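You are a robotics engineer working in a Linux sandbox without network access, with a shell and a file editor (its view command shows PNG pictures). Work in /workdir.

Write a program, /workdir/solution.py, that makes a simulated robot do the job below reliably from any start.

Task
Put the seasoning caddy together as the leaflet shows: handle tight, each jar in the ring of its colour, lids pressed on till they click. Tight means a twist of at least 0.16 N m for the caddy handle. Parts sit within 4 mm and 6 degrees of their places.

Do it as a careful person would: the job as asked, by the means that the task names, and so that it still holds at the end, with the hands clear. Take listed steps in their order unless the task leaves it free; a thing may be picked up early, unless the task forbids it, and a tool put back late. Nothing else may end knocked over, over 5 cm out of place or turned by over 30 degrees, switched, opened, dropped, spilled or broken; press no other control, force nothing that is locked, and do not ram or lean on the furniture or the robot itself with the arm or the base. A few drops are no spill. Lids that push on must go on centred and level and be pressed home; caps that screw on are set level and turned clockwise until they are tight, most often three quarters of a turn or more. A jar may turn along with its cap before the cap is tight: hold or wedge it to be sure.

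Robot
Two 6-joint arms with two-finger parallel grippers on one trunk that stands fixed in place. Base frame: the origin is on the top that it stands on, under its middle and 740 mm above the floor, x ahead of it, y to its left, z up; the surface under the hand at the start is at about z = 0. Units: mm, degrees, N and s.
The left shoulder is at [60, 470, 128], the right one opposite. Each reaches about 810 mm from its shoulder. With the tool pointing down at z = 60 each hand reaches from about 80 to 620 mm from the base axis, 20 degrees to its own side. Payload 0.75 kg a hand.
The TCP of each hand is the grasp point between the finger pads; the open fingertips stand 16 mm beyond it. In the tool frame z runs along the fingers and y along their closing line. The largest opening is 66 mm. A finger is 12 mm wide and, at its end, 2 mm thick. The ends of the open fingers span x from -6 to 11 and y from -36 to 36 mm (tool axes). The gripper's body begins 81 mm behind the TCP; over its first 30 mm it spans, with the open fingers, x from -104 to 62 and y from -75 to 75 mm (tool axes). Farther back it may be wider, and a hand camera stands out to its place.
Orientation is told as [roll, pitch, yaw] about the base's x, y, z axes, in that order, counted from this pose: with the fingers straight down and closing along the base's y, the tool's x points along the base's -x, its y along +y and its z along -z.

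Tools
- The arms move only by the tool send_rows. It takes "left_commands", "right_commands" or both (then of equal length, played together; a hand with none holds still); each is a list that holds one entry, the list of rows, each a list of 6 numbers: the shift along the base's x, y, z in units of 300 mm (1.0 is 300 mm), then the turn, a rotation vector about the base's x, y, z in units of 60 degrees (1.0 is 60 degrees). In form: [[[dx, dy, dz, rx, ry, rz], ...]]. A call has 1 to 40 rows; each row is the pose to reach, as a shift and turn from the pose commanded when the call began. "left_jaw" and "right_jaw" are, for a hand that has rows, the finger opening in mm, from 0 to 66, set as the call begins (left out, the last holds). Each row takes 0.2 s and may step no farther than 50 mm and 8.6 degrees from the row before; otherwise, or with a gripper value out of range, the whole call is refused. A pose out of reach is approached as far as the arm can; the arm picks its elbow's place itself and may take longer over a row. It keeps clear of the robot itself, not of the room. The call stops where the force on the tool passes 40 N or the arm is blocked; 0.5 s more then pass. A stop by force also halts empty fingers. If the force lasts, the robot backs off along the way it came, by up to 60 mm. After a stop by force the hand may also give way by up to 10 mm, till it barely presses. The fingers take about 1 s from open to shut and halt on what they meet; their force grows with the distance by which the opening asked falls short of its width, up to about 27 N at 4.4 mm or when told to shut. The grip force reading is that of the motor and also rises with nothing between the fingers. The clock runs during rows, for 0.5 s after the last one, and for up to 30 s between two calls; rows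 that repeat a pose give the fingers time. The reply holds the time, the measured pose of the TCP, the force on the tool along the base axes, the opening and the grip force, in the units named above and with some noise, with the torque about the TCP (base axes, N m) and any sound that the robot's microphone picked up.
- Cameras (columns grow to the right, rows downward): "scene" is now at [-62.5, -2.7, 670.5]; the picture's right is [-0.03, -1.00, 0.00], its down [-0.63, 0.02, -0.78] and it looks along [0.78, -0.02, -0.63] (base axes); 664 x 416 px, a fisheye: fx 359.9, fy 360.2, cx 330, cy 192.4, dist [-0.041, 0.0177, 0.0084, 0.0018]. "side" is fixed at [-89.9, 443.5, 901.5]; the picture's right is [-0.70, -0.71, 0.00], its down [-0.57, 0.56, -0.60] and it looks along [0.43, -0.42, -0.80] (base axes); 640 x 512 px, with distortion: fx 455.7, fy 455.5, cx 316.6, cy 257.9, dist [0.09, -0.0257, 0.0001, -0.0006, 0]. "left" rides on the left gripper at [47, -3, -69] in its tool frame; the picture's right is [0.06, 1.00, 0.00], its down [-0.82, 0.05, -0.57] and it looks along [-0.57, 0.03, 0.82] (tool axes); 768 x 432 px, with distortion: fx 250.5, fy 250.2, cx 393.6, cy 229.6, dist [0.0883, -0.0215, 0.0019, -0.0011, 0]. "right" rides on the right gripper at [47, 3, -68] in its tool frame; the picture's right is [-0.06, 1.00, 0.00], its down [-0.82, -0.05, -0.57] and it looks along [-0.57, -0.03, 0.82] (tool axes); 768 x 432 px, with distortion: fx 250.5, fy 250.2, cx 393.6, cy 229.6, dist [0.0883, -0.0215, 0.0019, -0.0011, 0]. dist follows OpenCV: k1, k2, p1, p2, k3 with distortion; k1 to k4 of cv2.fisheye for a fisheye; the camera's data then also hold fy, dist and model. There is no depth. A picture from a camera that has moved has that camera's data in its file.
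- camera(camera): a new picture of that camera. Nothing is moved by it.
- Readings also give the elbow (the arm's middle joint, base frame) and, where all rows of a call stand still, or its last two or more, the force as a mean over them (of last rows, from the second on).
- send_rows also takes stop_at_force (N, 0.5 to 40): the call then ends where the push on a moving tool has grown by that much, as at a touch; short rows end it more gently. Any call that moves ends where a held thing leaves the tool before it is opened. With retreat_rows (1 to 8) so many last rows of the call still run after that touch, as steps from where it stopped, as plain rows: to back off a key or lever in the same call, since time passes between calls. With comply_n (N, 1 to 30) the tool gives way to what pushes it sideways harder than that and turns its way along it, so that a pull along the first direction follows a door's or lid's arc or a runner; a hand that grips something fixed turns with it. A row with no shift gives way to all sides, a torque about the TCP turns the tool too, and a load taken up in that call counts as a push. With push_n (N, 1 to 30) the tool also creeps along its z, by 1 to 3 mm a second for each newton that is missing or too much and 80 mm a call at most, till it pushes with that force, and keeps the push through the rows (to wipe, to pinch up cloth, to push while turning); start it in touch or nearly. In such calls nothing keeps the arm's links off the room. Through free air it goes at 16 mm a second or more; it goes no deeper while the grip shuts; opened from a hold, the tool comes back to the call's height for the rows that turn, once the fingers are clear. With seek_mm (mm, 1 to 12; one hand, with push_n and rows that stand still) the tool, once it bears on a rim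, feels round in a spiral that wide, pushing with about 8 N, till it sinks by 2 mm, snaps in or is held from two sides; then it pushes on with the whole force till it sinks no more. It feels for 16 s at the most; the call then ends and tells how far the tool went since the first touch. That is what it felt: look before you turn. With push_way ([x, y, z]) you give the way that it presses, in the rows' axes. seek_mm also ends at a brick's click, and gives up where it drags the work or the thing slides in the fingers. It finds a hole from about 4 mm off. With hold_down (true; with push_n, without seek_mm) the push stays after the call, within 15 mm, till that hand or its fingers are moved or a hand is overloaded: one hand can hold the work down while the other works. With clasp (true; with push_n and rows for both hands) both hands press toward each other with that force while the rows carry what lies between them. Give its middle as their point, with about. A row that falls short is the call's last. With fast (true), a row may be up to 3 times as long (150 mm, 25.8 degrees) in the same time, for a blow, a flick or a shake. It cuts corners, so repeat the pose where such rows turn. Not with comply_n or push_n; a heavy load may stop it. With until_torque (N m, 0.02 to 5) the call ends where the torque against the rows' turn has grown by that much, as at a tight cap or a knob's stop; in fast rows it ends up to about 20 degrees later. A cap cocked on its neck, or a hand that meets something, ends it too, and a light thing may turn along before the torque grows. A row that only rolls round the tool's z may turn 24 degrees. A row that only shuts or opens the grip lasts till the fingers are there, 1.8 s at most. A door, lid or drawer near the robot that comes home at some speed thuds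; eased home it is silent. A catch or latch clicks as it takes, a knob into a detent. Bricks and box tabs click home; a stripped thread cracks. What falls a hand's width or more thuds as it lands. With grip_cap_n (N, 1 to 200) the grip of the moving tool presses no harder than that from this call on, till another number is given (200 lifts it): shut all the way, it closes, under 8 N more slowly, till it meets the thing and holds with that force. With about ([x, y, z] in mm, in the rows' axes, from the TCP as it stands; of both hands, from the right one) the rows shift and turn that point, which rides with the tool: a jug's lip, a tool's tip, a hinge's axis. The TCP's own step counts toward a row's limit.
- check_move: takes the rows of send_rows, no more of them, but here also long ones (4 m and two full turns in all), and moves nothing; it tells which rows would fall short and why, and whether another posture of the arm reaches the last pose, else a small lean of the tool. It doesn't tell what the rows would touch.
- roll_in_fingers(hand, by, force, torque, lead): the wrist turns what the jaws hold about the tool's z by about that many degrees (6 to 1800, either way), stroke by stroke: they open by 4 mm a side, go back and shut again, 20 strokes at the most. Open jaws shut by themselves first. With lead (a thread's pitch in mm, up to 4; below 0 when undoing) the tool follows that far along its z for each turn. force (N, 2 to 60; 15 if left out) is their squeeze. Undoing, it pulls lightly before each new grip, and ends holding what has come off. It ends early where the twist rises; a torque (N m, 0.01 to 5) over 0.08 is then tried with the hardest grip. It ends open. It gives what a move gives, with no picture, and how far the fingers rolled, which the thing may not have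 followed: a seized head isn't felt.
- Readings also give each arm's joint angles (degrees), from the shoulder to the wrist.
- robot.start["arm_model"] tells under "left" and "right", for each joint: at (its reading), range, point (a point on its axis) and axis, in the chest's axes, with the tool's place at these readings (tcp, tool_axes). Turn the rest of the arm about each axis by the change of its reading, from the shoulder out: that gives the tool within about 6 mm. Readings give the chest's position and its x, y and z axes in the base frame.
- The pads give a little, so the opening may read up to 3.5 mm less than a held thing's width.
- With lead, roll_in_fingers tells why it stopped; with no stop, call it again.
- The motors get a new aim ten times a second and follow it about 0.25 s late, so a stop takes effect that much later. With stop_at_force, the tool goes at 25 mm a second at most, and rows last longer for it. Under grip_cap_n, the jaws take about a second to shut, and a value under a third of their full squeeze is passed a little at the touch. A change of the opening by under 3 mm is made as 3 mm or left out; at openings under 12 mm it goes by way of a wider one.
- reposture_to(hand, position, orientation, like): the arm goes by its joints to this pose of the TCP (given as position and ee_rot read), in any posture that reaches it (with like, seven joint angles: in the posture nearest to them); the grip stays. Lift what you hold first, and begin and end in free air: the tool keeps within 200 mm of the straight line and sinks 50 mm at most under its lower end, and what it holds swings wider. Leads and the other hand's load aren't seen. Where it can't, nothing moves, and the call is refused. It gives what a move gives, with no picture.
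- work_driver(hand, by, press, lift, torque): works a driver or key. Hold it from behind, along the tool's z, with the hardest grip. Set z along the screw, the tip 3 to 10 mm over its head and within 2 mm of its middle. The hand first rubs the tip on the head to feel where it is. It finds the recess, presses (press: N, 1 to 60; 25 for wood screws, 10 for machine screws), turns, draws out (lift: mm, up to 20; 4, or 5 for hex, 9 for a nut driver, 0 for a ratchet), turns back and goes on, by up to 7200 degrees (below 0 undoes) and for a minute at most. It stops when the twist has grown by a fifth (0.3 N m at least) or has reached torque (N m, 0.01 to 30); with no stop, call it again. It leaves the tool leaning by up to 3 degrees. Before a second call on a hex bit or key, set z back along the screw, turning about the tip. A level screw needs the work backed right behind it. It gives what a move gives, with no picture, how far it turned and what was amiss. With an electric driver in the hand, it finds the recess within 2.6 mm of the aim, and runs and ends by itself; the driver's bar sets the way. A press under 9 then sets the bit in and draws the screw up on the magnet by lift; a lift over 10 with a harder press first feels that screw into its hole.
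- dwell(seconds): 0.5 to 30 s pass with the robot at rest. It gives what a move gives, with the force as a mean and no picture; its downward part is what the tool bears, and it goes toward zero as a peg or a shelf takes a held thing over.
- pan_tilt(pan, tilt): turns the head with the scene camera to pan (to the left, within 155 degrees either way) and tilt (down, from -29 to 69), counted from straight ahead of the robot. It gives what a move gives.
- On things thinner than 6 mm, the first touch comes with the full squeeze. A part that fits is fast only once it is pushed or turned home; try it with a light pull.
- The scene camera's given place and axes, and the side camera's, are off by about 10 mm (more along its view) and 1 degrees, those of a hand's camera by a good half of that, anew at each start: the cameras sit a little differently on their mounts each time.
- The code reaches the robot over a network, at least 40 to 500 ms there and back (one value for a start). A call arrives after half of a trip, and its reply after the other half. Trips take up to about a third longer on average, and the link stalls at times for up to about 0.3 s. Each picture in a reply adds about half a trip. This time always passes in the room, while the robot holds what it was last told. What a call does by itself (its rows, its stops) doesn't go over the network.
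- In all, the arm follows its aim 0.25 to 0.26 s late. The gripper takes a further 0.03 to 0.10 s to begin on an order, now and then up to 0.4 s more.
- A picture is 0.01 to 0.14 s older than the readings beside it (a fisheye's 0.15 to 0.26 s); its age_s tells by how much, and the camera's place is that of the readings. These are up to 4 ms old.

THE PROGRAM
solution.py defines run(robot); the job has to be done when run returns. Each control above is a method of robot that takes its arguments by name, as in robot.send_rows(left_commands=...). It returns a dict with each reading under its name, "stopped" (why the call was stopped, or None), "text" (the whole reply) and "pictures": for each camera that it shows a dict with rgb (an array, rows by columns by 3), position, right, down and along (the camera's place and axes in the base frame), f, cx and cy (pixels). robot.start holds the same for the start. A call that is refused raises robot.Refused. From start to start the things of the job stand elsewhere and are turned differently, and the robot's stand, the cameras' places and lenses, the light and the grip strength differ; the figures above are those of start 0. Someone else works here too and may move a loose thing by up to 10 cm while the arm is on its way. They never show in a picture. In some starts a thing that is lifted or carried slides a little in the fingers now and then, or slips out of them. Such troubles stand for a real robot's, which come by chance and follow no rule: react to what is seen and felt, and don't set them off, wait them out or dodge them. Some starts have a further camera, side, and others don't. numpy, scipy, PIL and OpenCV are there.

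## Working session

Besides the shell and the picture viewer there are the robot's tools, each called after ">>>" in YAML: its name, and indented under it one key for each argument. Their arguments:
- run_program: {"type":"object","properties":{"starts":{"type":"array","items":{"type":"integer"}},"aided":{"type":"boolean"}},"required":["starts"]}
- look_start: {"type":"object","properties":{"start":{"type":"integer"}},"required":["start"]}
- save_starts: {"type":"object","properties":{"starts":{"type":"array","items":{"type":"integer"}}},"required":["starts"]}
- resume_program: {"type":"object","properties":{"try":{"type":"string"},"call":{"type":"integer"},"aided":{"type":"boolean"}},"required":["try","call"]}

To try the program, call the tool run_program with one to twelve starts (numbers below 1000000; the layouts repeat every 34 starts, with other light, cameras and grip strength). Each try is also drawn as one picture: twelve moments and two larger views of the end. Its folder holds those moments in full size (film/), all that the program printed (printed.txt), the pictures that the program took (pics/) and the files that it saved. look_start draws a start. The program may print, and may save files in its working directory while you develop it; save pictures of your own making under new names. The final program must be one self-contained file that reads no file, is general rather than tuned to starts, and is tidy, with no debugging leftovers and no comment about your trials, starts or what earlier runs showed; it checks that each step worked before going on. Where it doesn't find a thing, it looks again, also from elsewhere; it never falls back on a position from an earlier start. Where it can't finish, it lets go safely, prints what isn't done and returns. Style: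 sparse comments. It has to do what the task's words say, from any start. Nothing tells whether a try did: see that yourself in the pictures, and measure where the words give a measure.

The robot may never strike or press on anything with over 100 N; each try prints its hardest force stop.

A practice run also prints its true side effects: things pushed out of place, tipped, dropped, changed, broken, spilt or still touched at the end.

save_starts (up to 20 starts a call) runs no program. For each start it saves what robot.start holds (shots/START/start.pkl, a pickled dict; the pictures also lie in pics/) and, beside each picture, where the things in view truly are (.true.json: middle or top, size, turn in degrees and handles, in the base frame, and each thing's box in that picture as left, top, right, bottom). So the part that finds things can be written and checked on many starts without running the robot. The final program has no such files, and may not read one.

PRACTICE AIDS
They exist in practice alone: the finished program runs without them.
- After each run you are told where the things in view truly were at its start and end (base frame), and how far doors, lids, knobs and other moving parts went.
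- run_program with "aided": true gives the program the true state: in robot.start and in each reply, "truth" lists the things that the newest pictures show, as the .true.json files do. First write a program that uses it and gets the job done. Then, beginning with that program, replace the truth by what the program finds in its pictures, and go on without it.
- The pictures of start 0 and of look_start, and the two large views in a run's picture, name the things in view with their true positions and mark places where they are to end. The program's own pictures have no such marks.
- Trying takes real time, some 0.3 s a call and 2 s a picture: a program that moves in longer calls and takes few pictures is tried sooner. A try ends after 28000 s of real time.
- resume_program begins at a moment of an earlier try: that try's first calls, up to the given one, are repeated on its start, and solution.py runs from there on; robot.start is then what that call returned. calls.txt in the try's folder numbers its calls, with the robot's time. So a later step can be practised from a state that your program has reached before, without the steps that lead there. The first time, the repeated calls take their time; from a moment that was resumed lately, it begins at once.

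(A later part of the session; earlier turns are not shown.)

```bash
cd /workdir && cat src/a_geom.py src/b_arm.py
```

```text
"""Assembles the seasoning caddy: spacers, plate, handle, jars, lids, spoons. Units: mm, degrees."""
import functools
import itertools

import cv2
import numpy as np
from scipy.spatial.transform import Rotation

UP = np.array([0.0, 0.0, 1.0])
DOWNWARD = np.diag([-1.0, 1.0, -1.0])
CORNERS = np.array([(1, 1), (-1, 1), (-1, -1), (1, -1)], float)


class Retry(Exception):
    """A step went wrong in a way that a fresh look may mend."""


class GiveUp(Exception):
    """The job can't be finished."""


# ---------------------------------------------------------------- geometry

def norm(v, axis=-1):
    return np.sqrt(np.sum(np.square(v), axis=axis))


def unit(v):
    v = np.asarray(v, float)
    return v / (norm(v)[..., None] + 1e-12)


def wrap(angle, period=360.0):
    return (angle + period / 2) % period - period / 2


def turn(vector):
    return Rotation.from_rotvec(vector, degrees=True).as_matrix()


def spin(axis, angle):
    """Rotation matrices about one coordinate axis."""
    angle = np.radians(angle)
    R = np.zeros(np.shape(angle) + (3, 3))
    i, j = (axis + 1) % 3, (axis + 2) % 3
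    R[..., axis, axis] = 1
    R[..., i, i] = R[..., j, j] = np.cos(angle)
    R[..., j, i] = np.sin(angle)
    R[..., i, j] = -np.sin(angle)
    return R


def swing(a, b):
    """The shortest rotation vector that takes direction a to b."""
    axis = np.cross(a, b)
    if norm(axis) < 1e-9 and np.dot(a, b) < 0:
        return 180 * unit(np.cross(a, [0.6, 0.8, 0.0]))
    return unit(axis) * np.degrees(np.arctan2(norm(axis), np.dot(a, b)))


def pose(R=None, p=(0, 0, 0)):
    R = np.eye(3) if R is None else R
    T = np.zeros(np.broadcast_shapes(R.shape[:-2], np.shape(p)[:-1]) + (4, 4))
    T[..., :3, :3], T[..., :3, 3], T[..., 3, 3] = R, p, 1
    return T


def flat(x, y, z=0.0, yaw=0.0):
    return pose(spin(2, yaw), (x, y, z))


def inverse(T):
    R = np.swapaxes(T[..., :3, :3], -1, -2)
    return pose(R, -(R @ T[..., :3, 3:])[..., 0])


def carry(T, points):
    return np.asarray(points, float) @ np.swapaxes(T[..., :3, :3], -1, -2) + (
        T[:3, 3] if T.ndim == 2 else T[..., None, :3, 3])


def shifted(T, shift):
    return pose(T[..., :3, :3], T[..., :3, 3] + shift)


def twist(T):
    return np.concatenate([T[..., :3, 3], Rotation.from_matrix(T[..., :3, :3]).as_rotvec(degrees=True)], -1)


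def apart(A, B):
    """The shift and the rotation vector that take pose B to A."""
    return np.concatenate([A[..., :3, 3] - B[..., :3, 3], twist(A @ inverse(B))[..., 3:]], -1)


def untwist(x):
    x = np.asarray(x, float)
    return pose(turn(x[..., 3:]), x[..., :3])


def yaw_of(T):
    return np.degrees(np.arctan2(T[..., 1, 0] - T[..., 0, 1], T[..., 0, 0] + T[..., 1, 1]))


def bearing(v):
    return np.degrees(np.arctan2(v[..., 1], v[..., 0]))


def lean_of(T):
    return np.degrees(np.arccos(np.clip(T[..., 2, 2], -1, 1)))


def tool_turn(yaw, pitch=0.0, roll=0.0):
    """Fingers down; a positive pitch lowers the camera's side of the hand."""
    return spin(2, yaw) @ spin(1, -np.asarray(pitch, float)) @ spin(0, roll) @ DOWNWARD


# ---------------------------------------------------------------- arms

ELBOW_SET, UPPER_RISE, FOREARM, WRIST_TO_TCP = 59.55, 300.0, 300.0, 199.8
JOINT_LOW = np.array([-170.0, -100, 24, -100, 14, -167])
JOINT_HIGH = np.array([170.0, 67, 174, 100, 122, 167])
JOINT_PLAY = np.array([0.25, 0.54, 0.47, 0.12, 0.13, 0.29])


def forward(q):
    """The tool's pose from the shoulder for joint angles q."""
    q = np.asarray(q, float)
    upper = spin(2, q[..., 0]) @ spin(1, q[..., 1])
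    fore = upper @ spin(1, q[..., 2])
    R = fore @ spin(2, q[..., 3]) @ spin(1, q[..., 4]) @ spin(2, q[..., 5])
    return pose(R, upper @ [ELBOW_SET, 0, UPPER_RISE] + fore[..., 2] * FOREARM + R[..., 2] * WRIST_TO_TCP)


def backward(T):
    """Joint angles for poses from the shoulder; the elbow's is negative beyond reach."""
    wrist = T[..., :3, 3] - T[..., :3, 2] * WRIST_TO_TCP
    out, high = norm(wrist[..., :2]), wrist[..., 2]
    upper, bent = np.hypot(ELBOW_SET, UPPER_RISE), np.arctan2(ELBOW_SET, UPPER_RISE)
    cosine = (out ** 2 + high ** 2 - upper ** 2 - FOREARM ** 2) / (2 * upper * FOREARM)
    fold = np.arccos(np.clip(cosine, -1, 1))
    lift = np.arctan2(out, high) - np.arctan2(FOREARM * np.sin(fold), upper + FOREARM * np.cos(fold)) - bent
    q0, q1, q2 = bearing(wrist), np.degrees(lift), np.degrees(fold + bent)
    W = np.swapaxes(spin(2, q0) @ spin(1, q1 + q2), -1, -2) @ T[..., :3, :3]
    q5 = np.degrees(np.arctan2(W[..., 2, 1], -W[..., 2, 0]))
    return np.stack([q0, q1, q2 - 500 * np.maximum(cosine - 1, 0), bearing(W[..., :3, 2]), lean_of(W), q5], -1)


def sag(q):
    """By how much the joints' aims must differ from q to bear the arm's weight."""
    upper, fore = np.sin(np.radians([q[..., 1] + 11.2, q[..., 1] + q[..., 2]]))
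    tool = forward(q * [0, 1, 1, 1, 1, 1])[..., 0, 2]
    elbow = 0.55 * fore + 0.2 * tool
    return -np.stack([0 * tool, 0.85 * upper + elbow, elbow, 0 * tool, 0.3 * tool, 0 * tool], -1)


def straight(A, B, step=20.0, angle=6.0):
    """Poses along a straight line, without the first."""
    shift, rotation = B[:3, 3] - A[:3, 3], twist(B @ inverse(A))[3:]
    n = int(max(norm(shift) / step, norm(rotation) / angle)) + 1
    t = np.arange(1, n + 1)[:, None] / n
    return pose(turn(t * rotation) @ A[:3, :3], A[:3, 3] + t * shift)


class Arm:
    """One arm. Poses are true ones: the readings put right by the calibration."""

    SPREAD = np.array([0.8, 0.6, 0.6, 2.5, 2.5, 3.5, 5.0, 4.0, 6.0, 0.6, 0.6, 0.6,
                       1.5, 1.5, 0.5, 0.1, 0.1, 0.1])

    def __init__(self, robot, side):
        self.robot, self.side = robot, side
        start = robot.start
        self.shoulder = np.add(start["arm_model"][side]["point"][1], start["chest position"])
        self.errors = np.zeros(18)  # joint offsets, camera mount, shoulder mount
        self.note(start)
        self.aim, self.bias = self.q + sag(self.q), np.zeros(6)
        self.lens = inverse(self.read_pose(start)) @ camera_pose(start["pictures"][side])
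        self.load, self.grip = None, None  # the thing held, and its pose in the tool's frame
        self.parked = False

    def read_pose(self, reply):
        R = Rotation.from_euler("xyz", reply[self.side + "_ee_rot"], degrees=True).as_matrix()
        return pose(R @ DOWNWARD, reply[self.side + "_position"])

    def note(self, reply):
        self.q = backward(shifted(self.read_pose(reply), -self.shoulder))
        self.width = reply[self.side + "_width"]
        self.force, self.clock = np.array(reply[self.side + "_contact_force"]), reply["clock"]  #DBG

    def tool_at(self, q, errors=None):
        errors = self.errors if errors is None else errors
        return shifted(untwist(errors[12:]) @ forward(q + errors[:6]), self.shoulder)

    def mount(self, errors=None):
        errors = self.errors if errors is None else errors
        return pose(turn(errors[9:12]) @ self.lens[:3, :3], self.lens[:3, 3] + errors[6:9])

    @property
    def tool(self):
        return self.tool_at(self.q)

    def joints(self, T):
        q = backward(inverse(untwist(self.errors[12:])) @ shifted(T, -self.shoulder)) - self.errors[:6]
        q[..., 5] = wrap(q[..., 5])
        return q

    def slack(self, T):
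        """How many degrees the tightest joint has to spare at these poses."""
        q = self.joints(T)
        return np.minimum(q - JOINT_LOW, JOINT_HIGH - q).min(-1)

    def within_reach(self, T, pull=0.0):
        """The pose, drawn toward the middle of the arm's range as far as needed, and then some."""
        out = (T[:3, 3] - self.shoulder) * [1, 1, 0]
        options = shifted(T, np.arange(0, 200, 5)[:, None] * unit(out) * np.sign(350 - norm(out)))
        return options[min(np.argmax(self.slack(options) > -1) + int(pull / 5), 39)]

    def route(self, A, B):
        """Poses from A to B by the joints, with a load kept as level as the arm allows."""
        ends = self.joints(np.array([A, B]))
        steps = np.abs(apart(*(self.tool_at(np.linspace(*ends, 13)[part]) for part in (slice(1, 13), slice(12)))))
        t = np.linspace(0, 1, int(12 * max(norm(steps[:, :3]).max() / 44, norm(steps[:, 3:]).max() / 7.6)) + 2)[1:, None]
        path = self.tool_at(ends[0] + t * (ends[1] - ends[0]))
        if self.load:
            axes = path[:, :3, :3] @ self.grip[:3, 2]
            wanted = unit((1 - t) * (A[:3, :3] @ self.grip[:3, 2]) + t * axes[-1])
            righting = np.array([swing(a, b) for a, b in zip(axes, wanted)])
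            for share in (1, 0.6, 0.3):
                level = pose(turn(share * righting) @ path[:, :3, :3], path[:, :3, 3])
                if self.slack(level).min() > -1.5:
                    return level
        return path

    def aims_for(self, joints):
        """The aims that lead through these joint angles, each joint aimed ahead by its friction band."""
        last, aims = self.q, [self.aim]
        lead = self.aim - last - sag(last)
        for q in joints:
            moves = np.abs(q - last) > 0.04
            lead = np.where(moves, np.sign(q - last) * JOINT_PLAY + self.bias, lead)
            last = np.where(moves, q, last)
            aim = last + sag(last) + lead
            step = apart(forward(aim), forward(aims[-1]))
            aims += list(np.linspace(aims[-1], aim, int(max(norm(step[:3]) / 47, norm(step[3:]) / 8.2)) + 2)[1:])
        return np.array(aims[1:])

    def send(self, aims, jaw=None, learn=0.0, **options):
        """Plays the aims as rows. A share of the miss, in free air, goes into the bias of later aims."""
        T, origin = forward(aims), forward(self.aim)
        rows = np.c_[(T[:, :3, 3] - origin[:3, 3]) / 300, twist(T @ inverse(origin))[:, 3:] / 60]
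        options[self.side + "_commands"] = [rows.round(6).tolist()]
        if jaw is not None:
            options[self.side + "_jaw"] = float(np.clip(jaw, 0, 66))
        expected = self.q
        for middle in aims - sag(aims) - self.bias:
            expected = np.clip(expected, middle - JOINT_PLAY, middle + JOINT_PLAY)
        reply = self.robot.send_rows(**options)
        self.note(reply)
        self.aim = aims[-1]
        if reply["stopped"] or "out of reach" in reply["text"] or "push_n" in options:
            self.anchor()
        else:
            self.bias = np.clip(self.bias + learn * (expected - self.q), -2.5, 2.5)
        return reply

    def anchor(self):
        """Takes up the aim anew after the robot has set it by itself."""
        self.aim, self.bias = self.q + sag(self.q), np.zeros(6)

    def run(self, joints, jaw=None, learn=1.0, **options):
        if np.minimum(joints - JOINT_LOW, JOINT_HIGH - joints).min() < -6:
            raise Retry("a pose is out of reach")
        aims = self.aims_for(joints)
        for part in np.array_split(aims, (len(aims) + 39) // 40):
            reply = self.send(part, jaw, learn, **options)
            if reply["stopped"] and "stop_at_force" not in options:
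                raise Retry("the hand was stopped: " + reply["stopped"])
            if reply["stopped"]:
                break
        return reply

    def follow(self, path, **options):
        return self.run(self.joints(path), **options)

    def rise(self, height, step=15.0, **options):
        goal = self.within_reach(shifted(self.tool, height * UP))
        return self.follow(np.concatenate([straight(self.tool, goal, step), [goal]]), **options)

    def sink(self, depth, step=4.0, **options):
        goal = shifted(self.tool, -depth * UP)
        return self.follow(np.concatenate([straight(self.tool, goal, step), [goal]]), learn=0.0, **options)

    def set_jaw(self, width):
        return self.send(self.aim[None], width)

    def arrive(self, T, points, within, tries=4):
        """Comes down on a pose, always from the same side, till these points of the tool are true to it."""
        q = self.joints(T)
        back = self.joints(shifted(T, 6 * UP)) - q
        back = np.where(back < 0, -1, 1) * np.maximum(np.abs(back), 0.15)
        for attempt in range(tries):
            self.run(q + back * np.array([1, 1, 0.5, 0, 0])[:, None], learn=0.6 if attempt else 1.0)
            miss = carry(self.tool, points) - carry(T, points)
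            dbg('    arrive', miss.mean(0), norm(miss[:, :2]).max())  #DBG
            if norm(miss[:, :2]).max() < within * (1 + 0.15 * attempt) and np.abs(miss[:, 2]).max() < 3:
                break
        return miss.mean(0)
```

```bash
cd /workdir && cat src/c_view.py src/d_shapes.py
```

```text
# ---------------------------------------------------------------- pictures

FINGER_RIM = np.array([(-29, 200, -60), (-29, 7.9, -60), (-1.7, 0.3, 16.5), (8.7, 0, 16.5), (20.6, 30, -46), (22.5, 200, -46)])


def camera_pose(picture):
    R = Rotation.from_matrix(np.c_[picture["right"], picture["down"], picture["along"]]).as_matrix()
    return pose(R, picture["position"])


def sample(image, uv):
    """Interpolated values at pixel places of any shape."""
    spots = np.ascontiguousarray(uv, np.float32).reshape(-1, 2)
    count = len(spots)
    spots = np.concatenate([spots, np.zeros((1024 - count % 1024, 2), np.float32)]).reshape(-1, 1024, 2)
    values = cv2.remap(image, spots, None, cv2.INTER_LINEAR, borderMode=cv2.BORDER_REPLICATE)
    return values.reshape((-1,) + image.shape[2:])[:count].reshape(uv.shape[:-1] + image.shape[2:])


class View:
    """A picture and its camera. A hand camera's pose follows the arm's calibration."""

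    def __init__(self, picture, arm=None):
        self.picture, self.arm = picture, arm
        self.stand = camera_pose(picture)
        self.grains = {}
        if arm:
            self.q = backward(shifted(self.stand @ inverse(arm.lens), -arm.shoulder))
            self.width = arm.width
        self.unmask()

    @property
    def pose(self):
        return self.arm.tool_at(self.q) @ self.arm.mount() if self.arm else self.stand

    def pixels(self, points):
        """Pixel places of points in the camera's frame."""
        p, k = self.picture, self.picture["dist"]
        depth = np.maximum(points[..., 2], 1e-3)
        x, y = points[..., 0] / depth, points[..., 1] / depth
        r2 = x * x + y * y + 1e-12
        if p["model"] == "fisheye":
            t = np.arctan(np.sqrt(r2))
            t2 = np.minimum(t * t, 1.5)
            gain = t * (1 + t2 * (k[0] + t2 * (k[1] + t2 * (k[2] + t2 * k[3])))) / np.sqrt(r2)
            u, v = x * gain, y * gain
        else:
            t2 = np.minimum(r2, 3.2)
            gain = 1 + t2 * (k[0] + t2 * (k[1] + t2 * k[4]))
            near = t2 / r2
            u = x * gain + near * (2 * k[2] * x * y + k[3] * (r2 + 2 * x * x))
            v = y * gain + near * (2 * k[3] * x * y + k[2] * (r2 + 2 * y * y))
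        return np.clip(np.stack([p["f"] * u + p["cx"], p["fy"] * v + p["cy"]], -1), -3000, 3000)

    def project(self, points):
        return self.pixels(carry(inverse(self.pose), points))

    def ground(self, uv, z):
        """Where the rays through these pixels meet a level plane."""
        uv = np.asarray(uv, float)
        rays = np.zeros(uv.shape[:-1] + (3,)) + UP
        for _ in range(12):
            gain = 1 + np.sum(rays[..., :2] ** 2, -1, keepdims=True) * (self.picture["model"] == "fisheye")
            rays[..., :2] += 0.85 * gain * (uv - self.pixels(rays)) / self.picture["f"]
        C = self.pose
        rays = rays @ C[:3, :3].T
        return C[:3, 3] + rays * (z - C[2, 3]) / np.minimum(rays[..., 2:], -1e-3)

    def sees(self, uv):
        rows, columns = self.free.shape
        return self.free[np.clip(uv[..., 1].astype(int), 0, rows - 1), np.clip(uv[..., 0].astype(int), 0, columns - 1)] > 0

    def hide(self, outline, margin=3):
        """Masks a polygon of pixel places."""
        outline = [np.round(outline).astype(np.int32)]
        cv2.fillPoly(self.free, outline, 0)
        cv2.polylines(self.free, outline, True, 0, 2 * margin)

    def hide_thing(self, kind, M):
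        local = carry(inverse(self.pose) @ M, kind.skin)
        if (local[:, 2] > 10).any():
            self.hide(cv2.convexHull(self.pixels(local[local[:, 2] > 10]).astype(np.float32))[:, 0])

    def unmask(self):
        self.free = np.zeros(self.picture["rgb"].shape[:2], np.uint8)
        self.free[4:-4, 4:-4] = 1
        if self.arm:
            rim = np.vstack([np.linspace(a, b, 12) for a, b in zip(FINGER_RIM, FINGER_RIM[1:])]) + [0, self.width / 2, 0]
            for side in (1, -1):
                self.hide(self.pixels(carry(inverse(self.arm.mount()), rim * [1, side, 1])))

    def despeckled(self):
        size = 9 if self.arm else 3
        return cv2.medianBlur(cv2.medianBlur(self.picture["rgb"], size), size)

    @functools.lru_cache(6)
    def image(self, plain=False):
        return cv2.GaussianBlur((self.despeckled if plain else self.picture["rgb"]).astype(np.float32), (0, 0), 0.7)

    def grain(self, uv, plain, blur):
        """The way that edges run at these pixels, as the cosine and sine of twice their normal's angle."""
        shrink = 2 if blur > 2 else 1
        if (plain, blur) not in self.grains:
            soft = cv2.GaussianBlur(40 * np.log(self.image(plain) + 25), (0, 0), blur)
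            gx, gy = (cv2.Sobel(soft, -1, *way)[::shrink, ::shrink] * (blur + 0.7) / 8 for way in ((1, 0), (0, 1)))
            xx, xy, yy = (cv2.transform(g, np.ones((1, 3))) for g in (gx * gx, gx * gy, gy * gy))
            self.grains[plain, blur] = (128 + 127 * cv2.merge([xx - yy, 2 * xy]) / (xx + yy + 3)[..., None]).round().astype(np.uint8)
        return (sample(self.grains[plain, blur], uv / shrink).astype(np.float32) - 128) / 127

    def tint(self, points, plain=False):
        """The logarithms of red to green and of green to blue at these points."""
        uv = self.project(points)
        tint = -np.diff(np.log(sample(self.image(plain), uv) + 8))
        return np.where(self.sees(uv)[..., None], tint, np.nan)


def traced(view, T, points, tangents):
    """Pixel places and normals of edge points at pose T in the camera's frame."""
    uv = view.pixels(carry(T, points))
    along = unit(view.pixels(carry(T, points + 0.2 * tangents)) - uv)
    return uv, along[..., ::-1] * [1, -1]


def find_edges(image, uv, normals, reach):
    """For each point, the offset along its normal and the strength of the likeliest edge."""
    steps = np.arange(-reach - 1, reach + 1.01, 0.5)
    spots = uv[:, None] + steps[:, None] * normals[:, None]
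    aside = 1.2 * normals[:, None, ::-1] * [1, -1]
    profile = sample(image, np.stack([spots - aside, spots, spots + aside])).mean(0)
    rise = 40 * norm(profile[:, 2:] - profile[:, :-2]) / (profile.mean((1, 2))[:, None] + 25)
    steps = steps[1:-1]
    peak = (rise[:, 1:-1] >= rise[:, :-2]) & (rise[:, 1:-1] > rise[:, 2:])
    merit = peak * np.sqrt(rise[:, 1:-1]) * np.exp(-(steps[1:-1] / reach) ** 2)
    i, j = np.arange(len(uv)), merit.argmax(1) + 1
    a, b, c = rise[i, j - 1], rise[i, j], rise[i, j + 1]
    return steps[j] + 0.5 * np.clip(0.5 * (a - c) / (a - 2 * b + c - 1e-9), -1, 1), b * (merit.max(1) > 0)


class Fit:
    """The pose of a shape, fitted to the edges in some views. Spread is the prior on its twist in a frame."""

    def __init__(self, shape, M, views, spread, reaches=(5, 3, 2, 1.5), frame=None, prior=None):
        prior, cameras = M if prior is None else prior, [view.pose for view in views]
        A = np.eye(6)
        if frame is not None:
            A[:3, 3:] = np.radians(np.cross(np.eye(3), frame[:3, 3] - M[:3, 3]).T)
            A = np.kron(np.eye(2), frame[:3, :3].T) @ A
        stiffness = A.T @ (A / np.square(spread)[:, None])
        for reach in reaches:
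            rows = [self.measure(shape, M, view, C, reach) for view, C in zip(views, cameras)]
            J, offsets, strength = (np.concatenate(part) for part in zip(*rows))
            step = np.zeros(6)
            for scale in (0.6, 0.4, 0.3, 0.25):
                miss = offsets - J @ step
                weight = np.clip(strength / 2.5 - 0.2, 0, 1) / (1 + (miss / (scale * reach)) ** 2) ** 2 / 0.5 ** 2
                self.information = J.T @ (J * weight[:, None])
                step = np.linalg.solve(self.information + stiffness, J.T @ (weight * offsets) - stiffness @ apart(M, prior))
            M = pose(turn(step[3:]) @ M[:3, :3], M[:3, 3] + step[:3])
        self.pose, self.count = M, len(miss)
        self.share = np.sum((np.abs(miss) < 0.6) * np.clip(strength - 0.5, 0, 1)) / (len(miss) + 3)

    @staticmethod
    def measure(shape, M, view, C, reach):
        T = inverse(C) @ M
        points, tangents = shape.edges(inverse(T)[:3, 3])
        uv, normals = traced(view, T, points, tangents)
        seen = view.sees(uv) & view.sees(uv + reach * normals) & view.sees(uv - reach * normals)
        points, uv, normals = points[seen], uv[seen], normals[seen]
        pull = np.einsum("anb,nb->na", view.pixels(carry(T, points) + 0.1 * C[:3, None, :3]) - uv, normals) / 0.1
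        J = np.c_[pull, np.radians(np.cross(points @ M[:3, :3].T, pull))]
        return (J,) + find_edges(view.image(shape.speckled), uv, normals, reach)


def outline_score(shape, M, shifts, view, blur):
    """How well edges run along the shape's outline at each shift of its pose, and the share in sight."""
    C = view.pose
    T = inverse(C) @ M
    points, tangents = shape.edges(inverse(T)[:3, 3], coarse=True)
    normals = traced(view, T, points, tangents)[1]
    uv = view.pixels((carry(T, points) + (shifts @ C[:3, :3])[:, None]).astype(np.float32))
    nx, ny = normals.T.astype(np.float32)
    grain, seen = view.grain(uv, shape.speckled, blur), view.sees(uv)
    return np.mean(seen * (grain[..., 0] * (nx * nx - ny * ny) + grain[..., 1] * 2 * nx * ny), 1), seen.mean(1)


def grid(half, step):
    line = np.arange(-(half // step), half // step + 1) * step
    return np.array([(x, y, 0.0) for x in line for y in line])


def search(shape, poses, views, shifts, blur):
    """The best score and pose among these poses, each tried at all shifts."""
    best = (-9.0, poses[0])
    for M in poses:
        score, seen = np.sum([outline_score(shape, M, shifts, view, blur) for view in views], 0)
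        score = score / (seen + 0.25)
        if score.max() > best[0]:
            best = (score.max(), shifted(M, shifts[score.argmax()]))
    return best


# ---------------------------------------------------------------- shapes

def circle(r, z, x=0.0, y=0.0, gap=2.5):
    count = max(int(2 * np.pi * r / gap), 12)
    a = np.arange(count) * 2 * np.pi / count
    return np.c_[x + r * np.cos(a), y + r * np.sin(a), z + 0 * a, -np.sin(a), np.cos(a), 0 * a]


def stroke(a, b, gap=2.5):
    a, b = np.array(a, float), np.array(b, float)
    count = max(int(norm(b - a) / gap), 1)
    return np.c_[a + (np.arange(count)[:, None] + 0.5) / count * (b - a), np.tile(unit(b - a), (count, 1))]


def square(half, z, x=0.0):
    corners = half * CORNERS + [x, 0]
    return [stroke([*a, z], [*b, z], 6) for a, b in zip(corners, np.roll(corners, 1, 0))]


class Shape:
    speckled = False

    def edges(self, eye, coarse=False):
        """Points and tangents of the edges that show from this eye."""
        lines = self.lines(eye)
        if coarse:
            lines = lines[::len(lines) // 110 + 1]
        ways = unit(eye - lines[:, :3])
        probes = lines[:, None, :3] + ways[:, None] * np.array([1.0, 2, 4, 7, 11, 16, 22, 30, 40, 52, 66])[:, None]
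        lines = lines[~self.covers(probes).any(1)]
        return lines[:, :3], lines[:, 3:]


class Lathe(Shape):
    """A turned shape: its profile as (radius, height), and the circles that show as edges."""

    def __init__(self, profile, rims, at=(0, 0), gap=2.5):
        self.r, self.z = np.array(profile, float).T
        self.at, self.gap = np.r_[at, 0.0], gap
        self.rims = np.vstack([circle(r, z, *at, gap) for r, z in rims])

    def lines(self, eye):
        eye, lines = eye - self.at, [self.rims]
        for r0, r1, z0, z1 in zip(self.r, self.r[1:], self.z, self.z[1:]):
            cosine = (r0 + (eye[2] - z0) * (r1 - r0) / max(z1 - z0, 1e-3)) / (norm(eye[:2]) + 1e-6)
            if z1 - z0 > 0.5 and abs(cosine) < 1:
                for a in np.arctan2(eye[1], eye[0]) + np.arccos(cosine) * np.array([1, -1]):
                    way = np.array([np.cos(a), np.sin(a), 0])
                    lines.append(stroke(self.at + r0 * way + z0 * UP, self.at + r1 * way + z1 * UP, self.gap))
        return np.vstack(lines)

    def covers(self, points):
        points = points - self.at
        return norm(points[..., :2]) < np.interp(points[..., 2], self.z, self.r, 0, 0) - 0.15


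class Board(Shape):
    """A board with marks on its top and turned parts that stand on it."""

    def __init__(self, half, low, high, marks=(), posts=()):
        self.half, self.low, self.high, self.posts = half * np.ones(2), low, high, posts
        self.fixed = np.vstack(square(half, low) + square(half, high) + list(marks))

    def lines(self, eye):
        return np.vstack([self.fixed] + [post.lines(eye) for post in self.posts])

    def covers(self, points):
        height = points[..., 2]
        inside = (np.abs(points[..., :2]) < self.half).all(-1) & (height > self.low) & (height < self.high)
        for post in self.posts:
            inside |= post.covers(points)
        return inside


class Spoon(Shape):
    """A stick with half an ellipsoid on top, its hollow toward x. The stick shows from a height on."""

    def __init__(self, shown, r=4.5, top=80, middle=(3.6, 0, 96), half=(7, 10.4, 14.1)):
        self.stick = Lathe([(r, shown), (r, top)], [(r, shown)])
        self.middle, self.half = np.array(middle, float), np.array(half, float)

    def lines(self, eye):
        eye_ = (eye - self.middle) / self.half
        way, far = unit(eye_), norm(eye_)
        ring = circle(1, 0, gap=0.2).reshape(-1, 2, 3)
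        limb = np.sqrt(1 - far ** -2) * ring @ turn(swing(UP, way)).T + [way / far, 0 * way]
        bowl = np.concatenate([np.roll(ring, 1, -1), limb[limb[:, 0, 0] < -0.2]]) * self.half
        return np.vstack([self.stick.lines(eye), np.c_[bowl[:, 0] + self.middle, unit(bowl[:, 1])]])

    def covers(self, points):
        inner = (points - self.middle) / self.half
        return self.stick.covers(points) | (norm(inner) < 0.97) & (inner[..., 0] < 0)


def block(half_x, half_y, low, high, x=0.0, y=0.0, corner=0.0):
    return x, y, (low + high) / 2, half_x, half_y, (high - low) / 2, corner


def drum(r, low, high, x=0.0, y=0.0):
    return block(r, r, low, high, x, y, r)


class Kind:
    """What a thing looks like and the room it takes."""

    def __init__(self, name, shape, solids):
        self.name, self.shape, self.solids = name, shape, np.array(solids, float)
        self.low = (self.solids[:, :3] - self.solids[:, 3:6]).min(0)
        self.high = (self.solids[:, :3] + self.solids[:, 3:6]).max(0)
        self.middle = (self.low + self.high) / 2

    def skin(self):
        """Points over its surface."""
        points = []
        for x, y, z, half_x, half_y, half_z, corner in self.solids:
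            rim = circle(half_x, 0, gap=10)[:, :3] if corner == half_x else np.vstack(square((half_x, half_y), 0))[::2, :3]
            points += [rim + [x, y, height] for height in np.linspace(z - half_z, z + half_z, int(half_z / 10) + 2)]
            if half_x > 50:
                points.append(grid(half_x, 18) + [x, y, z - half_z])
        return np.vstack(points)


SIDES = np.array([(1, 0), (0, 1), (-1, 0), (0, -1)], float)
PINS, RINGS, SPOON_HOLES = 80 * CORNERS, 42 * CORNERS, 74 * SIDES
RACK_HOLES = [(0, y) for y in (-105, -35, 35, 105)]
BOARD_TOP, PLATE_TOP, MAT_TOP = 18.0, 52.0, 10.0

BASE = Kind("base", Board(94.7, 4.2, 16.6, posts=[Lathe([(2.9, 18), (2.9, 52), (1.8, 54)], [(2.9, 18.2), (1.8, 54)], c) for c in PINS]
                          + [Lathe([(7.9, 18), (7.9, 44), (2.9, 44), (2.9, 60), (1.9, 62)], [(7.8, 18), (7.9, 44), (2.8, 44.4), (1.9, 62)])]),
            [block(95, 95, 0, 18), drum(8, 0, 44), drum(3, 0, 62)] + [drum(3, 0, 54, *c) for c in PINS])
PLATE = Kind("plate", Board(93, -8, 0, [circle(r, 0.25, *c, 5) for c in RINGS for r in (27.1, 34)] + [circle(3.9, 0)]
                            + [circle(4.05, 0, *c) for c in PINS] + [circle(5.6, 0, *c) for c in SPOON_HOLES]),
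             [block(93, 93, -8, 0)] + [drum(8, -26, 0, *c) for c in SPOON_HOLES])
SPACER = Kind("spacer", Lathe([(7.9, 0), (7.9, 26)], [(7.9, 0), (7.9, 26), (4.3, 0), (4.3, 26)], gap=1.5), [drum(8, 0, 26)])
HANDLE = Kind("handle", Lathe([(8.9, 0), (8.9, 14), (5.9, 22.5), (5.9, 60.3), (13.7, 68.8), (13.7, 90), (10, 93.3)],
                              [(8.9, 0), (8.9, 14), (13.7, 68.8), (10, 93.3)]),
              [drum(9, 0, 18), drum(6, 0, 70), drum(14, 64, 94)])
JAR = Kind("jar", Lathe([(25.7, 1.5), (25.7, 50)], [(25.7, 1.5), (25.7, 50), (25.9, 66)]), [drum(26.5, 0, 66)])
JAR.shape.speckled = True
LID = Kind("lid", Lathe([(22, 0), (22, 6), (26, 6), (26, 11), (8.8, 11), (8.8, 23.5), (7, 26)], [(26, 6), (26, 11), (8.8, 11), (8.8, 23.5)]),
           [drum(26.5, 0, 12), drum(9, 0, 26)])
SPOON = Kind("spoon", Spoon(27), [drum(4.5, 0, 85), block(4.5, 10.5, 82, 110, corner=4)])
RACK = Kind("rack", Board((14, 125), 10, 37, [circle(5.6, 37, *c) for c in RACK_HOLES] + square((125, 158), MAT_TOP, -95)),
            [block(14, 125, 0, 37), block(125, 158, 0, MAT_TOP, -95)])
MAT = Kind("mat", Board((125, 145), 0, MAT_TOP), [block(125, 145, 0, MAT_TOP)] + [drum(2.5, 0, 22, x, 115) for x in range(-98, 99, 49)])
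LEAFLET = Kind("leaflet", Board((148.5, 210.7), -0.5, 0), [block(151, 213, -120, 0)])
LEAFLET_LEAN = flat(0, 0, 6) @ pose(spin(1, -60)) @ flat(148.5, 0)
WALLS = Kind("walls", None, [block(100, 2000, 0, 2000, 305), block(2000, 100, 0, 2000, y=-710)])
TRUNK = Kind("trunk", None, [drum(55, 0, 45), drum(45, 0, 300, -10), drum(90, 250, 800, -60)])
IDLE_HAND = Kind("idle hand", None, [drum(45, -20, 400), drum(115, 65, 400)])
ARM_FOOT = Kind("arm's foot", None, [drum(106, 0, 80), drum(72, 0, 170)])
```

```bash
cd /workdir && cat src/e_rig.py src/f_room.py src/g_cell.py src/h_find.py
```

```text
# ---------------------------------------------------------------- calibration

class Thing:
    def __init__(self, kind, pose, name=None):
        self.kind, self.pose, self.name = kind, pose, name or kind.name
        self.done = False

    @property
    def middle(self):
        return carry(self.pose, self.kind.middle)


class Rig:
    """Calibrates the arms on sightings of level things that stand still."""

    FLOOR = np.diag([0.15, 0.15, 0.15, 0.05, 0.05, 0.05]) ** 2

    def __init__(self, arms):
        self.arms, self.marks, self.heights, self.sightings = arms, [], [], {}

    def mark(self, M):
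        self.marks.append(np.r_[M[:3, 3], yaw_of(M)])
        self.heights.append(M[2, 3])
        return len(self.marks) - 1

    def place_of(self, mark):
        return flat(*self.marks[mark])

    def add(self, view, mark, fit):
        noise = np.linalg.inv(fit.information + 1e-3 * np.eye(6)) + self.FLOOR
        self.sightings[id(view), mark] = (self.arms.index(view.arm), view.q, mark, inverse(view.pose) @ fit.pose,
                                          np.linalg.cholesky(np.linalg.inv(noise)).T)

    def forget(self, view, mark):
        self.sightings.pop((id(view), mark), None)

    def solve(self, rounds=2):
        side, q, mark, seen, whiten = (np.array(column) for column in zip(*self.sightings.values()))
        n = len(Arm.SPREAD)

        def misfit(x):
            marks, found = x[2 * n:].reshape(-1, 4), np.zeros_like(seen)
            for i, arm in enumerate(self.arms):
                errors = x[i * n:i * n + n]
                found[side == i] = arm.tool_at(q[side == i], errors) @ arm.mount(errors) @ seen[side == i]
            gap = apart(found, pose(spin(2, marks[mark, 3]), marks[mark, :3]))
            return np.r_[(whiten @ gap[..., None]).ravel(), x[:2 * n] / np.tile(Arm.SPREAD, 2), (marks[:, 2] - self.heights) / 0.3]

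        x = np.concatenate([arm.errors for arm in self.arms] + self.marks)
        for _ in range(rounds):
            miss = misfit(x)
            J = np.stack([misfit(x + 0.01 * e) - miss for e in np.eye(len(x))], 1) / 0.01
            weight = np.ones(len(miss))
            for _ in range(10):
                step = -np.linalg.solve(J.T @ (J * weight[:, None]) + 1e-4 * np.eye(len(x)), J.T @ (weight * miss))
                self.strain = np.sum((miss + J @ step)[:6 * len(q)].reshape(-1, 6) ** 2, 1)
                weight[:6 * len(q)] = np.repeat(1 / (1 + self.strain / 15), 6)
            x = x + step
        self.arms[0].errors, self.arms[1].errors, self.marks = x[:n], x[n:2 * n], list(x[2 * n:].reshape(-1, 4))


# ---------------------------------------------------------------- room to move

FINGER_BALLS = np.array([(x, y, z, r) for z, y, r, xs in (
    (15.2, 1.3, 1.3, (-0.5, 3.5, 7.5)), (9, 2.7, 2.2, (-2, 3, 8)), (2, 4.5, 3.3, (-3.5, 2.5, 8.5)), (-8, 7.5, 5, (-5.5, 1.5, 8.5)),
    (-20, 11, 8, (-8, 0, 9)), (-35, 15, 12, (-11, 9)), (-52, 19, 16, (-13, 9)), (-70, 23, 20, (-13, 13))) for x in xs])
BODY_BALLS = np.array([(x, y, -98, 21) for x in (-14, 14) for y in (-60, -36, -12, 12, 36, 60)]
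                      + [(-84, 0, -115, 38), (-45, 0, -130, 24), (52, 0, -78, 17), (0, 0, -135, 38), (0, 0, -170, 38), (0, 0, -200, 40)])


def hand_balls(width):
    finger = FINGER_BALLS + [0, width / 2, 0, 0]
    return np.vstack([finger, finger * [1, -1, 1, 1], BODY_BALLS])


def gaps(things, centres, most=40.0):
    """The distance of each point from the nearest thing or the table, up to a limit."""
    least = np.minimum(centres[..., 2], most)
    for thing in things:
        solids = thing.kind.solids
        local = carry(inverse(thing.pose), centres)
        near = ((local > thing.kind.low - most) & (local < thing.kind.high + most)).all(-1)
        if near.any():
            corner = solids[:, 6]
            d = np.abs(local[near][:, None] - solids[:, :3]) - solids[:, 3:6]
            d = np.stack([box_distance(d[..., :2] + corner[:, None]) - corner, d[..., 2]], -1)
            least[near] = np.minimum(least[near], box_distance(d).min(-1))
    return least


def box_distance(d):
    return norm(np.maximum(d, 0)) + np.minimum(d.max(-1), 0)


def clearance(arm, T, balls, things):
    """How far the forearm and these balls of the tool's frame stay from the things at each pose, up to 25 mm."""
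    q = arm.joints(T)
    fore = (spin(2, q[:, 0]) @ spin(1, q[:, 1] + np.maximum(q[:, 2], 12)))[:, None, :, 2]
    forearm = carry(T, [(0, 0, -WRIST_TO_TCP)]) - fore * np.array([45, 90, 135, 180])[:, None]
    centres = np.concatenate([carry(T, balls[:, :3]), forearm], 1)
    return np.minimum((gaps(things, centres, 65.0) - np.r_[balls[:, 3], [40] * 4]).min(1), 25)


# ---------------------------------------------------------------- moving about

class Cell:
    """The arms and the things around them."""

    def __init__(self, robot):
        self.robot = robot
        self.arms = [Arm(robot, "left"), Arm(robot, "right")]
        self.things = [Thing(TRUNK, np.eye(4))] + [Thing(ARM_FOOT, flat(*arm.shoulder[:2])) for arm in self.arms]
        self.floor = 150.0  # hands and loads cross the table above this

    def all_of(self, *kinds):
        return [thing for thing in self.things if thing.kind in kinds]

    def other(self, arm):
        return self.arms[arm is self.arms[0]]

    @staticmethod
    def rest_of(arm):
        return arm.shoulder * [0, 0.87, 0] + [290, 0, 250]

    @staticmethod
    def balls(arm, width):
        if not arm.load:
            return hand_balls(width)
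        return np.vstack([hand_balls(width), np.pad(carry(arm.grip, arm.load.kind.skin), ((0, 0), (0, 1)))])

    def room(self, arm, T, balls, without=()):
        things = [thing for thing in self.things if thing not in without and thing is not arm.load]
        return clearance(arm, T, balls, things + [Thing(IDLE_HAND, flat(*self.rest_of(self.other(arm))))])

    def ways(self, arm, here, goal, balls):
        """Ways from one pose to another, the lowest first, each as a list of legs."""
        hang = max(T[2, 3] - np.min(carry(T, balls[:, :3])[:, 2] - balls[:, 3]) for T in (here, goal))
        step = apart(goal, here)
        if norm(step[:2]) < 30 and norm(step[3:]) < 20:
            yield [straight(here, goal, 20)]
        for rise in (0, 25, 50, 80, 120, 160):
            height = max(here[2, 3], goal[2, 3], self.floor + hang) + rise
            for pull in (0, 70, 140):
                up, over = (arm.within_reach(shifted(T, (height - T[2, 3]) * UP), pull) for T in (here, goal))
                yield [straight(here, up, 28), arm.route(up, over), straight(over, goal, 28)]

    def travel(self, arm, goal, jaw=None):
        """Takes the hand over whatever is in the way to a pose."""
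        if not self.other(arm).parked:
            self.park(self.other(arm))
        arm.parked = False
        here, balls = arm.tool, self.balls(arm, max(arm.width, jaw or 0))
        ends, best = self.room(arm, np.array([here, goal]), balls), (-np.inf, None)
        for legs in self.ways(arm, here, goal, balls):
            path = np.concatenate([[here]] + legs)
            if arm.slack(path[1:]).min() < min(arm.slack(here), 0) - 2:
                continue
            path = np.concatenate([straight(A, B, 12) for A, B in zip(path, path[1:])])
            wanted = [min(end, 10) - 2.5 + 0.2 * (norm(path[:, :2, 3] - T[:2, 3]) + norm(apart(path, T)[:, 3:]))
                      for end, T in zip(ends, (here, goal))]
            margin = np.min(self.room(arm, path, balls) - np.minimum(np.minimum(*wanted), 18))
            if arm.load and arm.load.kind is JAR:
                margin = min(margin, max(lean_of(here @ arm.grip), 10) + 3 - lean_of(path @ arm.grip).max())
            if margin > best[0]:
                best = (margin, legs)
            if margin >= 0:
                break
        dbg('  travel', arm.side, goal[:3, 3], 'margin', best[0])  #DBG
        if best[0] < -10:
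            raise Retry("no free way for the hand")
        arm.follow(np.concatenate([np.concatenate([leg, leg[-1:][:len(leg) > 1]]) for leg in best[1]]), jaw=jaw)

    def park(self, arm):
        other = self.other(arm)
        other.parked, was = True, other.parked
        options = pose(tool_turn(np.arange(-180, 180, 20)), self.rest_of(arm))
        fit = (arm.slack(options) > 0) & (self.room(arm, options, hand_balls(66)) > 20)
        try:
            self.travel(arm, options[np.argmin(np.abs(arm.joints(options)[:, 5] - np.clip(arm.q[5], -60, 60)) + 1000 * ~fit)])
            arm.parked = True
        finally:
            other.parked = was

    def shoot(self, arm):
        return View(self.robot.camera(camera=arm.side)["pictures"][arm.side], arm)

    def vantages(self, arm, target, distance, pitches=(-40, -25, -10, 5, 20, 35), rolls=(-20, 0, 20)):
        """Free poses from which the camera has the target above the fingers."""
        R = tool_turn(*np.array(list(itertools.product(range(-180, 180, 15), pitches, rolls)), float).T)
        T = pose(R, target - R @ carry(arm.mount(), distance * unit([0, -0.5, 1])))
        T = T[(arm.slack(T) > 4) & (T[:, 2, 3] > self.floor + 15)]
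        return T[self.room(arm, T, hand_balls(66)) > 20] if len(T) else T

    def look(self, target, distance=260.0, aside=(0, 0), arms=None):
        """A picture of a place, from above it or from some way aside, by the hand that is better placed."""
        best = (np.inf, None, None)
        for arm in arms or self.arms:
            T = self.vantages(arm, target, distance)
            if len(T):
                q = arm.joints(T)
                cost = norm((T @ arm.mount())[:, :2, 3] - target[:2] - aside) / 3 + 0.15 * np.abs(q[:, 5] - arm.q[5]) + 15 * arm.parked
                if cost.min() < best[0]:
                    best = (cost.min(), arm, T[cost.argmin()])
        _, arm, T = best
        if not arm:
            return []
        try:
            self.travel(arm, T, None if arm.load else 66)
        except Retry:
            return []
        return [self.shoot(arm)]


# ---------------------------------------------------------------- finding things in pictures

COLOURS = ("green", "orange", "red", "white")
RING_TINTS = np.array([(-0.32, 0.88), (0.34, 0.55), (0.8, 0.2), (0.02, 0.04)])
FILL_TINTS = np.array([(-0.13, 0.55), (0.3, 0.43), (0.63, 0.34), (0.02, 0.1)])


def lying(heading, z, dip=0.0):
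    return pose(spin(2, heading) @ spin(1, 90 - dip), (0, 0, z))


def rests(kind):
    """The ways in which a loose thing may rest on the table, on a mat or on a mat's edge."""
    level = [flat(0, 0, z) for z in (0, MAT_TOP)]
    if kind is SPACER:
        return np.array(level + [lying(a, z + 8) @ flat(0, 0, -13) for a in range(0, 180, 20) for z in (0, MAT_TOP)])
    if kind is HANDLE:
        return np.array(level + [lying(a, z + 8.5, dip) @ flat(0, 0, -7) for a in range(0, 360, 10) for z, dip in ((0, 5), (0, 12), (10, 5), (11, -4))])
    return np.array(level + [pose(spin(2, a) @ spin(1, lean), (0, 0, z)) for a in range(0, 360, 45) for lean, z in ((13, 5), (24, 9))])


def patch(xs, ys, step):
    return np.array([(x, y, 0.0) for x in np.arange(xs[0], xs[1] + 1, step) for y in np.arange(ys[0], ys[1] + 1, step)])


def watchers(views, point, things, count=3, size=14.0):
    """The views that show a point best, among those with a free line of sight."""
    ranked = []
    for view in views:
        C = view.pose
        eye, local = C[:3, 3] - point, carry(inverse(C), point)
        if local[2] > 40 and eye[2] > 0.45 * norm(eye) and view.sees(view.pixels(local + size * np.c_[SIDES, np.zeros(4)])).all():
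            ranked.append((norm(eye) ** 2 / eye[2], view, point + unit(eye) * np.arange(size, 170, 7)[:, None]))
    ranked.sort(key=lambda entry: entry[0])
    return list(itertools.islice((view for _, view, ray in ranked if gaps(things, ray, 5.0).min() > 0), count))


def mean_tint(views, points, plain=False):
    tints = np.concatenate([view.tint(points, plain) for view in views])
    tints = tints[~np.isnan(tints[:, 0])]
    return np.median(tints, 0) if len(tints) else np.zeros(2)


def match_colours(tints, known):
    """Which of the known tints each of these is, none of them twice."""
    return min(itertools.permutations(range(len(known)), len(tints)), key=lambda order: np.sum((known[list(order)] - tints) ** 2))


def fill_tint(M, views):
    return mean_tint(views, carry(M, np.vstack([circle(10, z)[:, :3] for z in (25, 40)])), True)


def find_board(kind, poses, views, spots):
    """The score and pose of a large thing, looked for around each of these spots."""
    def nearest(M):
        return sorted(views, key=lambda view: norm(view.pose[:3, 3] - carry(M, kind.middle)))[:4]

    tries = [shifted(np.array(poses), spot) for spot in spots]
    tries = sorted((search(kind.shape, M, nearest(M[0]), grid(40, 5), 2.5) for M in tries), key=lambda t: -t[0])
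    score, M = max((search(kind.shape, [pose(spin(2, a) @ M[:3, :3], M[:3, 3]) for a in (-4, -2, 0, 2, 4)], nearest(M), grid(8, 2), 1.2)
                    for _, M in tries[:4]), key=lambda t: t[0])
    return score, Fit(kind.shape, M, nearest(M), [5, 5, 0.01, 0.01, 0.01, 3], (3, 2, 1.5)).pose


def examine(kind, poses, views, half=8):
    """The score and pose of a loose thing that may be near one of these poses."""
    if len(poses) > 30:
        M = search(kind.shape, poses[::5], views, grid(half, 4), 2.5)[1]
        poses = poses[poses[:, :3, 2] @ M[:3, 2] > 0.94]
    M = search(kind.shape, poses, views, grid(half, 2), 2.5)[1]
    M = Fit(kind.shape, M, views, [3, 3, 3, 6, 6, 6] if len(views) > 1 else [3, 3, 0.3, 2, 2, 6], (4, 3, 2, 1.5)).pose
    return likeness(kind, M, views), M


def likeness(kind, M, views):
    """How much the views look like this thing at this pose, by its outline and its colour."""
    score = search(kind.shape, [M], views, np.zeros((1, 3)), 1.2)[0]
    if kind in (SPACER, HANDLE):
        tints = np.concatenate([view.tint(carry(M, circle(4, 10)[:, :3])) for view in views])
        score += 0.3 * np.mean(tints[:, 1] > 0.75) - 0.1
    if kind is JAR:
        inside, around = ([np.log(sample(view.image(), view.project(carry(M, np.vstack(rings)[:, :3]))) + 8) for view in views]
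                          for rings in ([circle(14, 45), circle(14, 20)], [circle(60, 25, gap=5)]))
        strangeness = np.mean([np.median(norm(a[:, None] - b).min(1)) for a, b in zip(inside, around)])
        score += 2 * min(strangeness, 0.12) - 0.1
    return score


def vacant(kind, M, things):
    """Whether a thing at this pose keeps out of the others, and off the plate and the base."""
    axis = carry(M, np.linspace(4, kind.high[2] - 4, 6)[:, None] * UP)
    over = [np.abs(carry(inverse(thing.pose), axis)[:, :2]).max(1).min() for thing in things if thing.kind in (PLATE, BASE)]
    return gaps([thing for thing in things if thing.kind not in (MAT, RACK)], axis + UP).min() > 4 and min(over, default=99) > 80


def brass_spots(views, spots):
    """Those of the spots where some views show brass, the plainest first."""
    hits = []
    for view in views:
        points = spots + np.array([8, 16, 24])[:, None, None] * UP
        tint, eye = view.tint(points), view.pose[:3, 3] - spots
        brass = np.clip(tint[..., 1] - 0.8, 0, 0.4) * (np.abs(tint[..., 0] - 0.35) < 0.45)
        valid = (eye[:, 2] > 0.45 * norm(eye)) & (norm(eye) < 450) & (carry(inverse(view.pose), spots)[:, 2] > 40)
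        hits.append(np.where(valid[None], brass, np.nan))
    seen = np.sum(~np.isnan(hits), 0)
    strength, found = (np.nansum(hits, 0) / (seen + 1)).max(0), []
    while strength.max() > 0.03 and len(found) < 16:
        found.append(spots[strength.argmax()])
        strength[norm(spots - found[-1]) < 15] = 0
    return found


def hunt(kinds, views, xs, ys, things, least=0.36):
    """Loose things of these kinds within some bounds, the likeliest first. A kind is listed once for each that is wanted."""
    found, kinds, things, known = [], list(kinds), list(things), len(things)
    for kind in dict.fromkeys(kinds):
        if kind in (SPACER, HANDLE):
            spots = patch(xs, ys, 4)
            spots = brass_spots(views, spots[gaps([thing for thing in things if thing.kind is not MAT], spots + 28 * UP, 3.0) > 2])
        else:
            near = [(spot, watchers(views, spot + 15 * UP + kind.middle, things)) for spot in patch(xs, ys, 44)]
            tries = [search(kind.shape, [flat(*spot[:2], 5)], best, grid(24, 4), 2.5) for spot, best in near if best]
            spots = []
            for _, M in sorted(tries, key=lambda t: -t[0]):
                if len(spots) < 12 and all(norm(M[:2, 3] - spot[:2]) > 20 for spot in spots) and vacant(kind, M, things):
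                    spots.append(M[:3, 3] * [1, 1, 0])
        for spot in spots:
            best = watchers(views, spot + (45 if kind is JAR else 22) * UP, things, 4)
            if best:
                found.append((*examine(kind, shifted(rests(kind), spot), best), kind, best))
    for score, M, kind, best in sorted(found, key=lambda t: -t[0]):
        if kind in kinds and score > least and vacant(kind, M, things):
            kinds.remove(kind)
            things.append(Thing(kind, M))
            things[-1].score, things[-1].tint = score, fill_tint(M, best)
    return things[known:]
```

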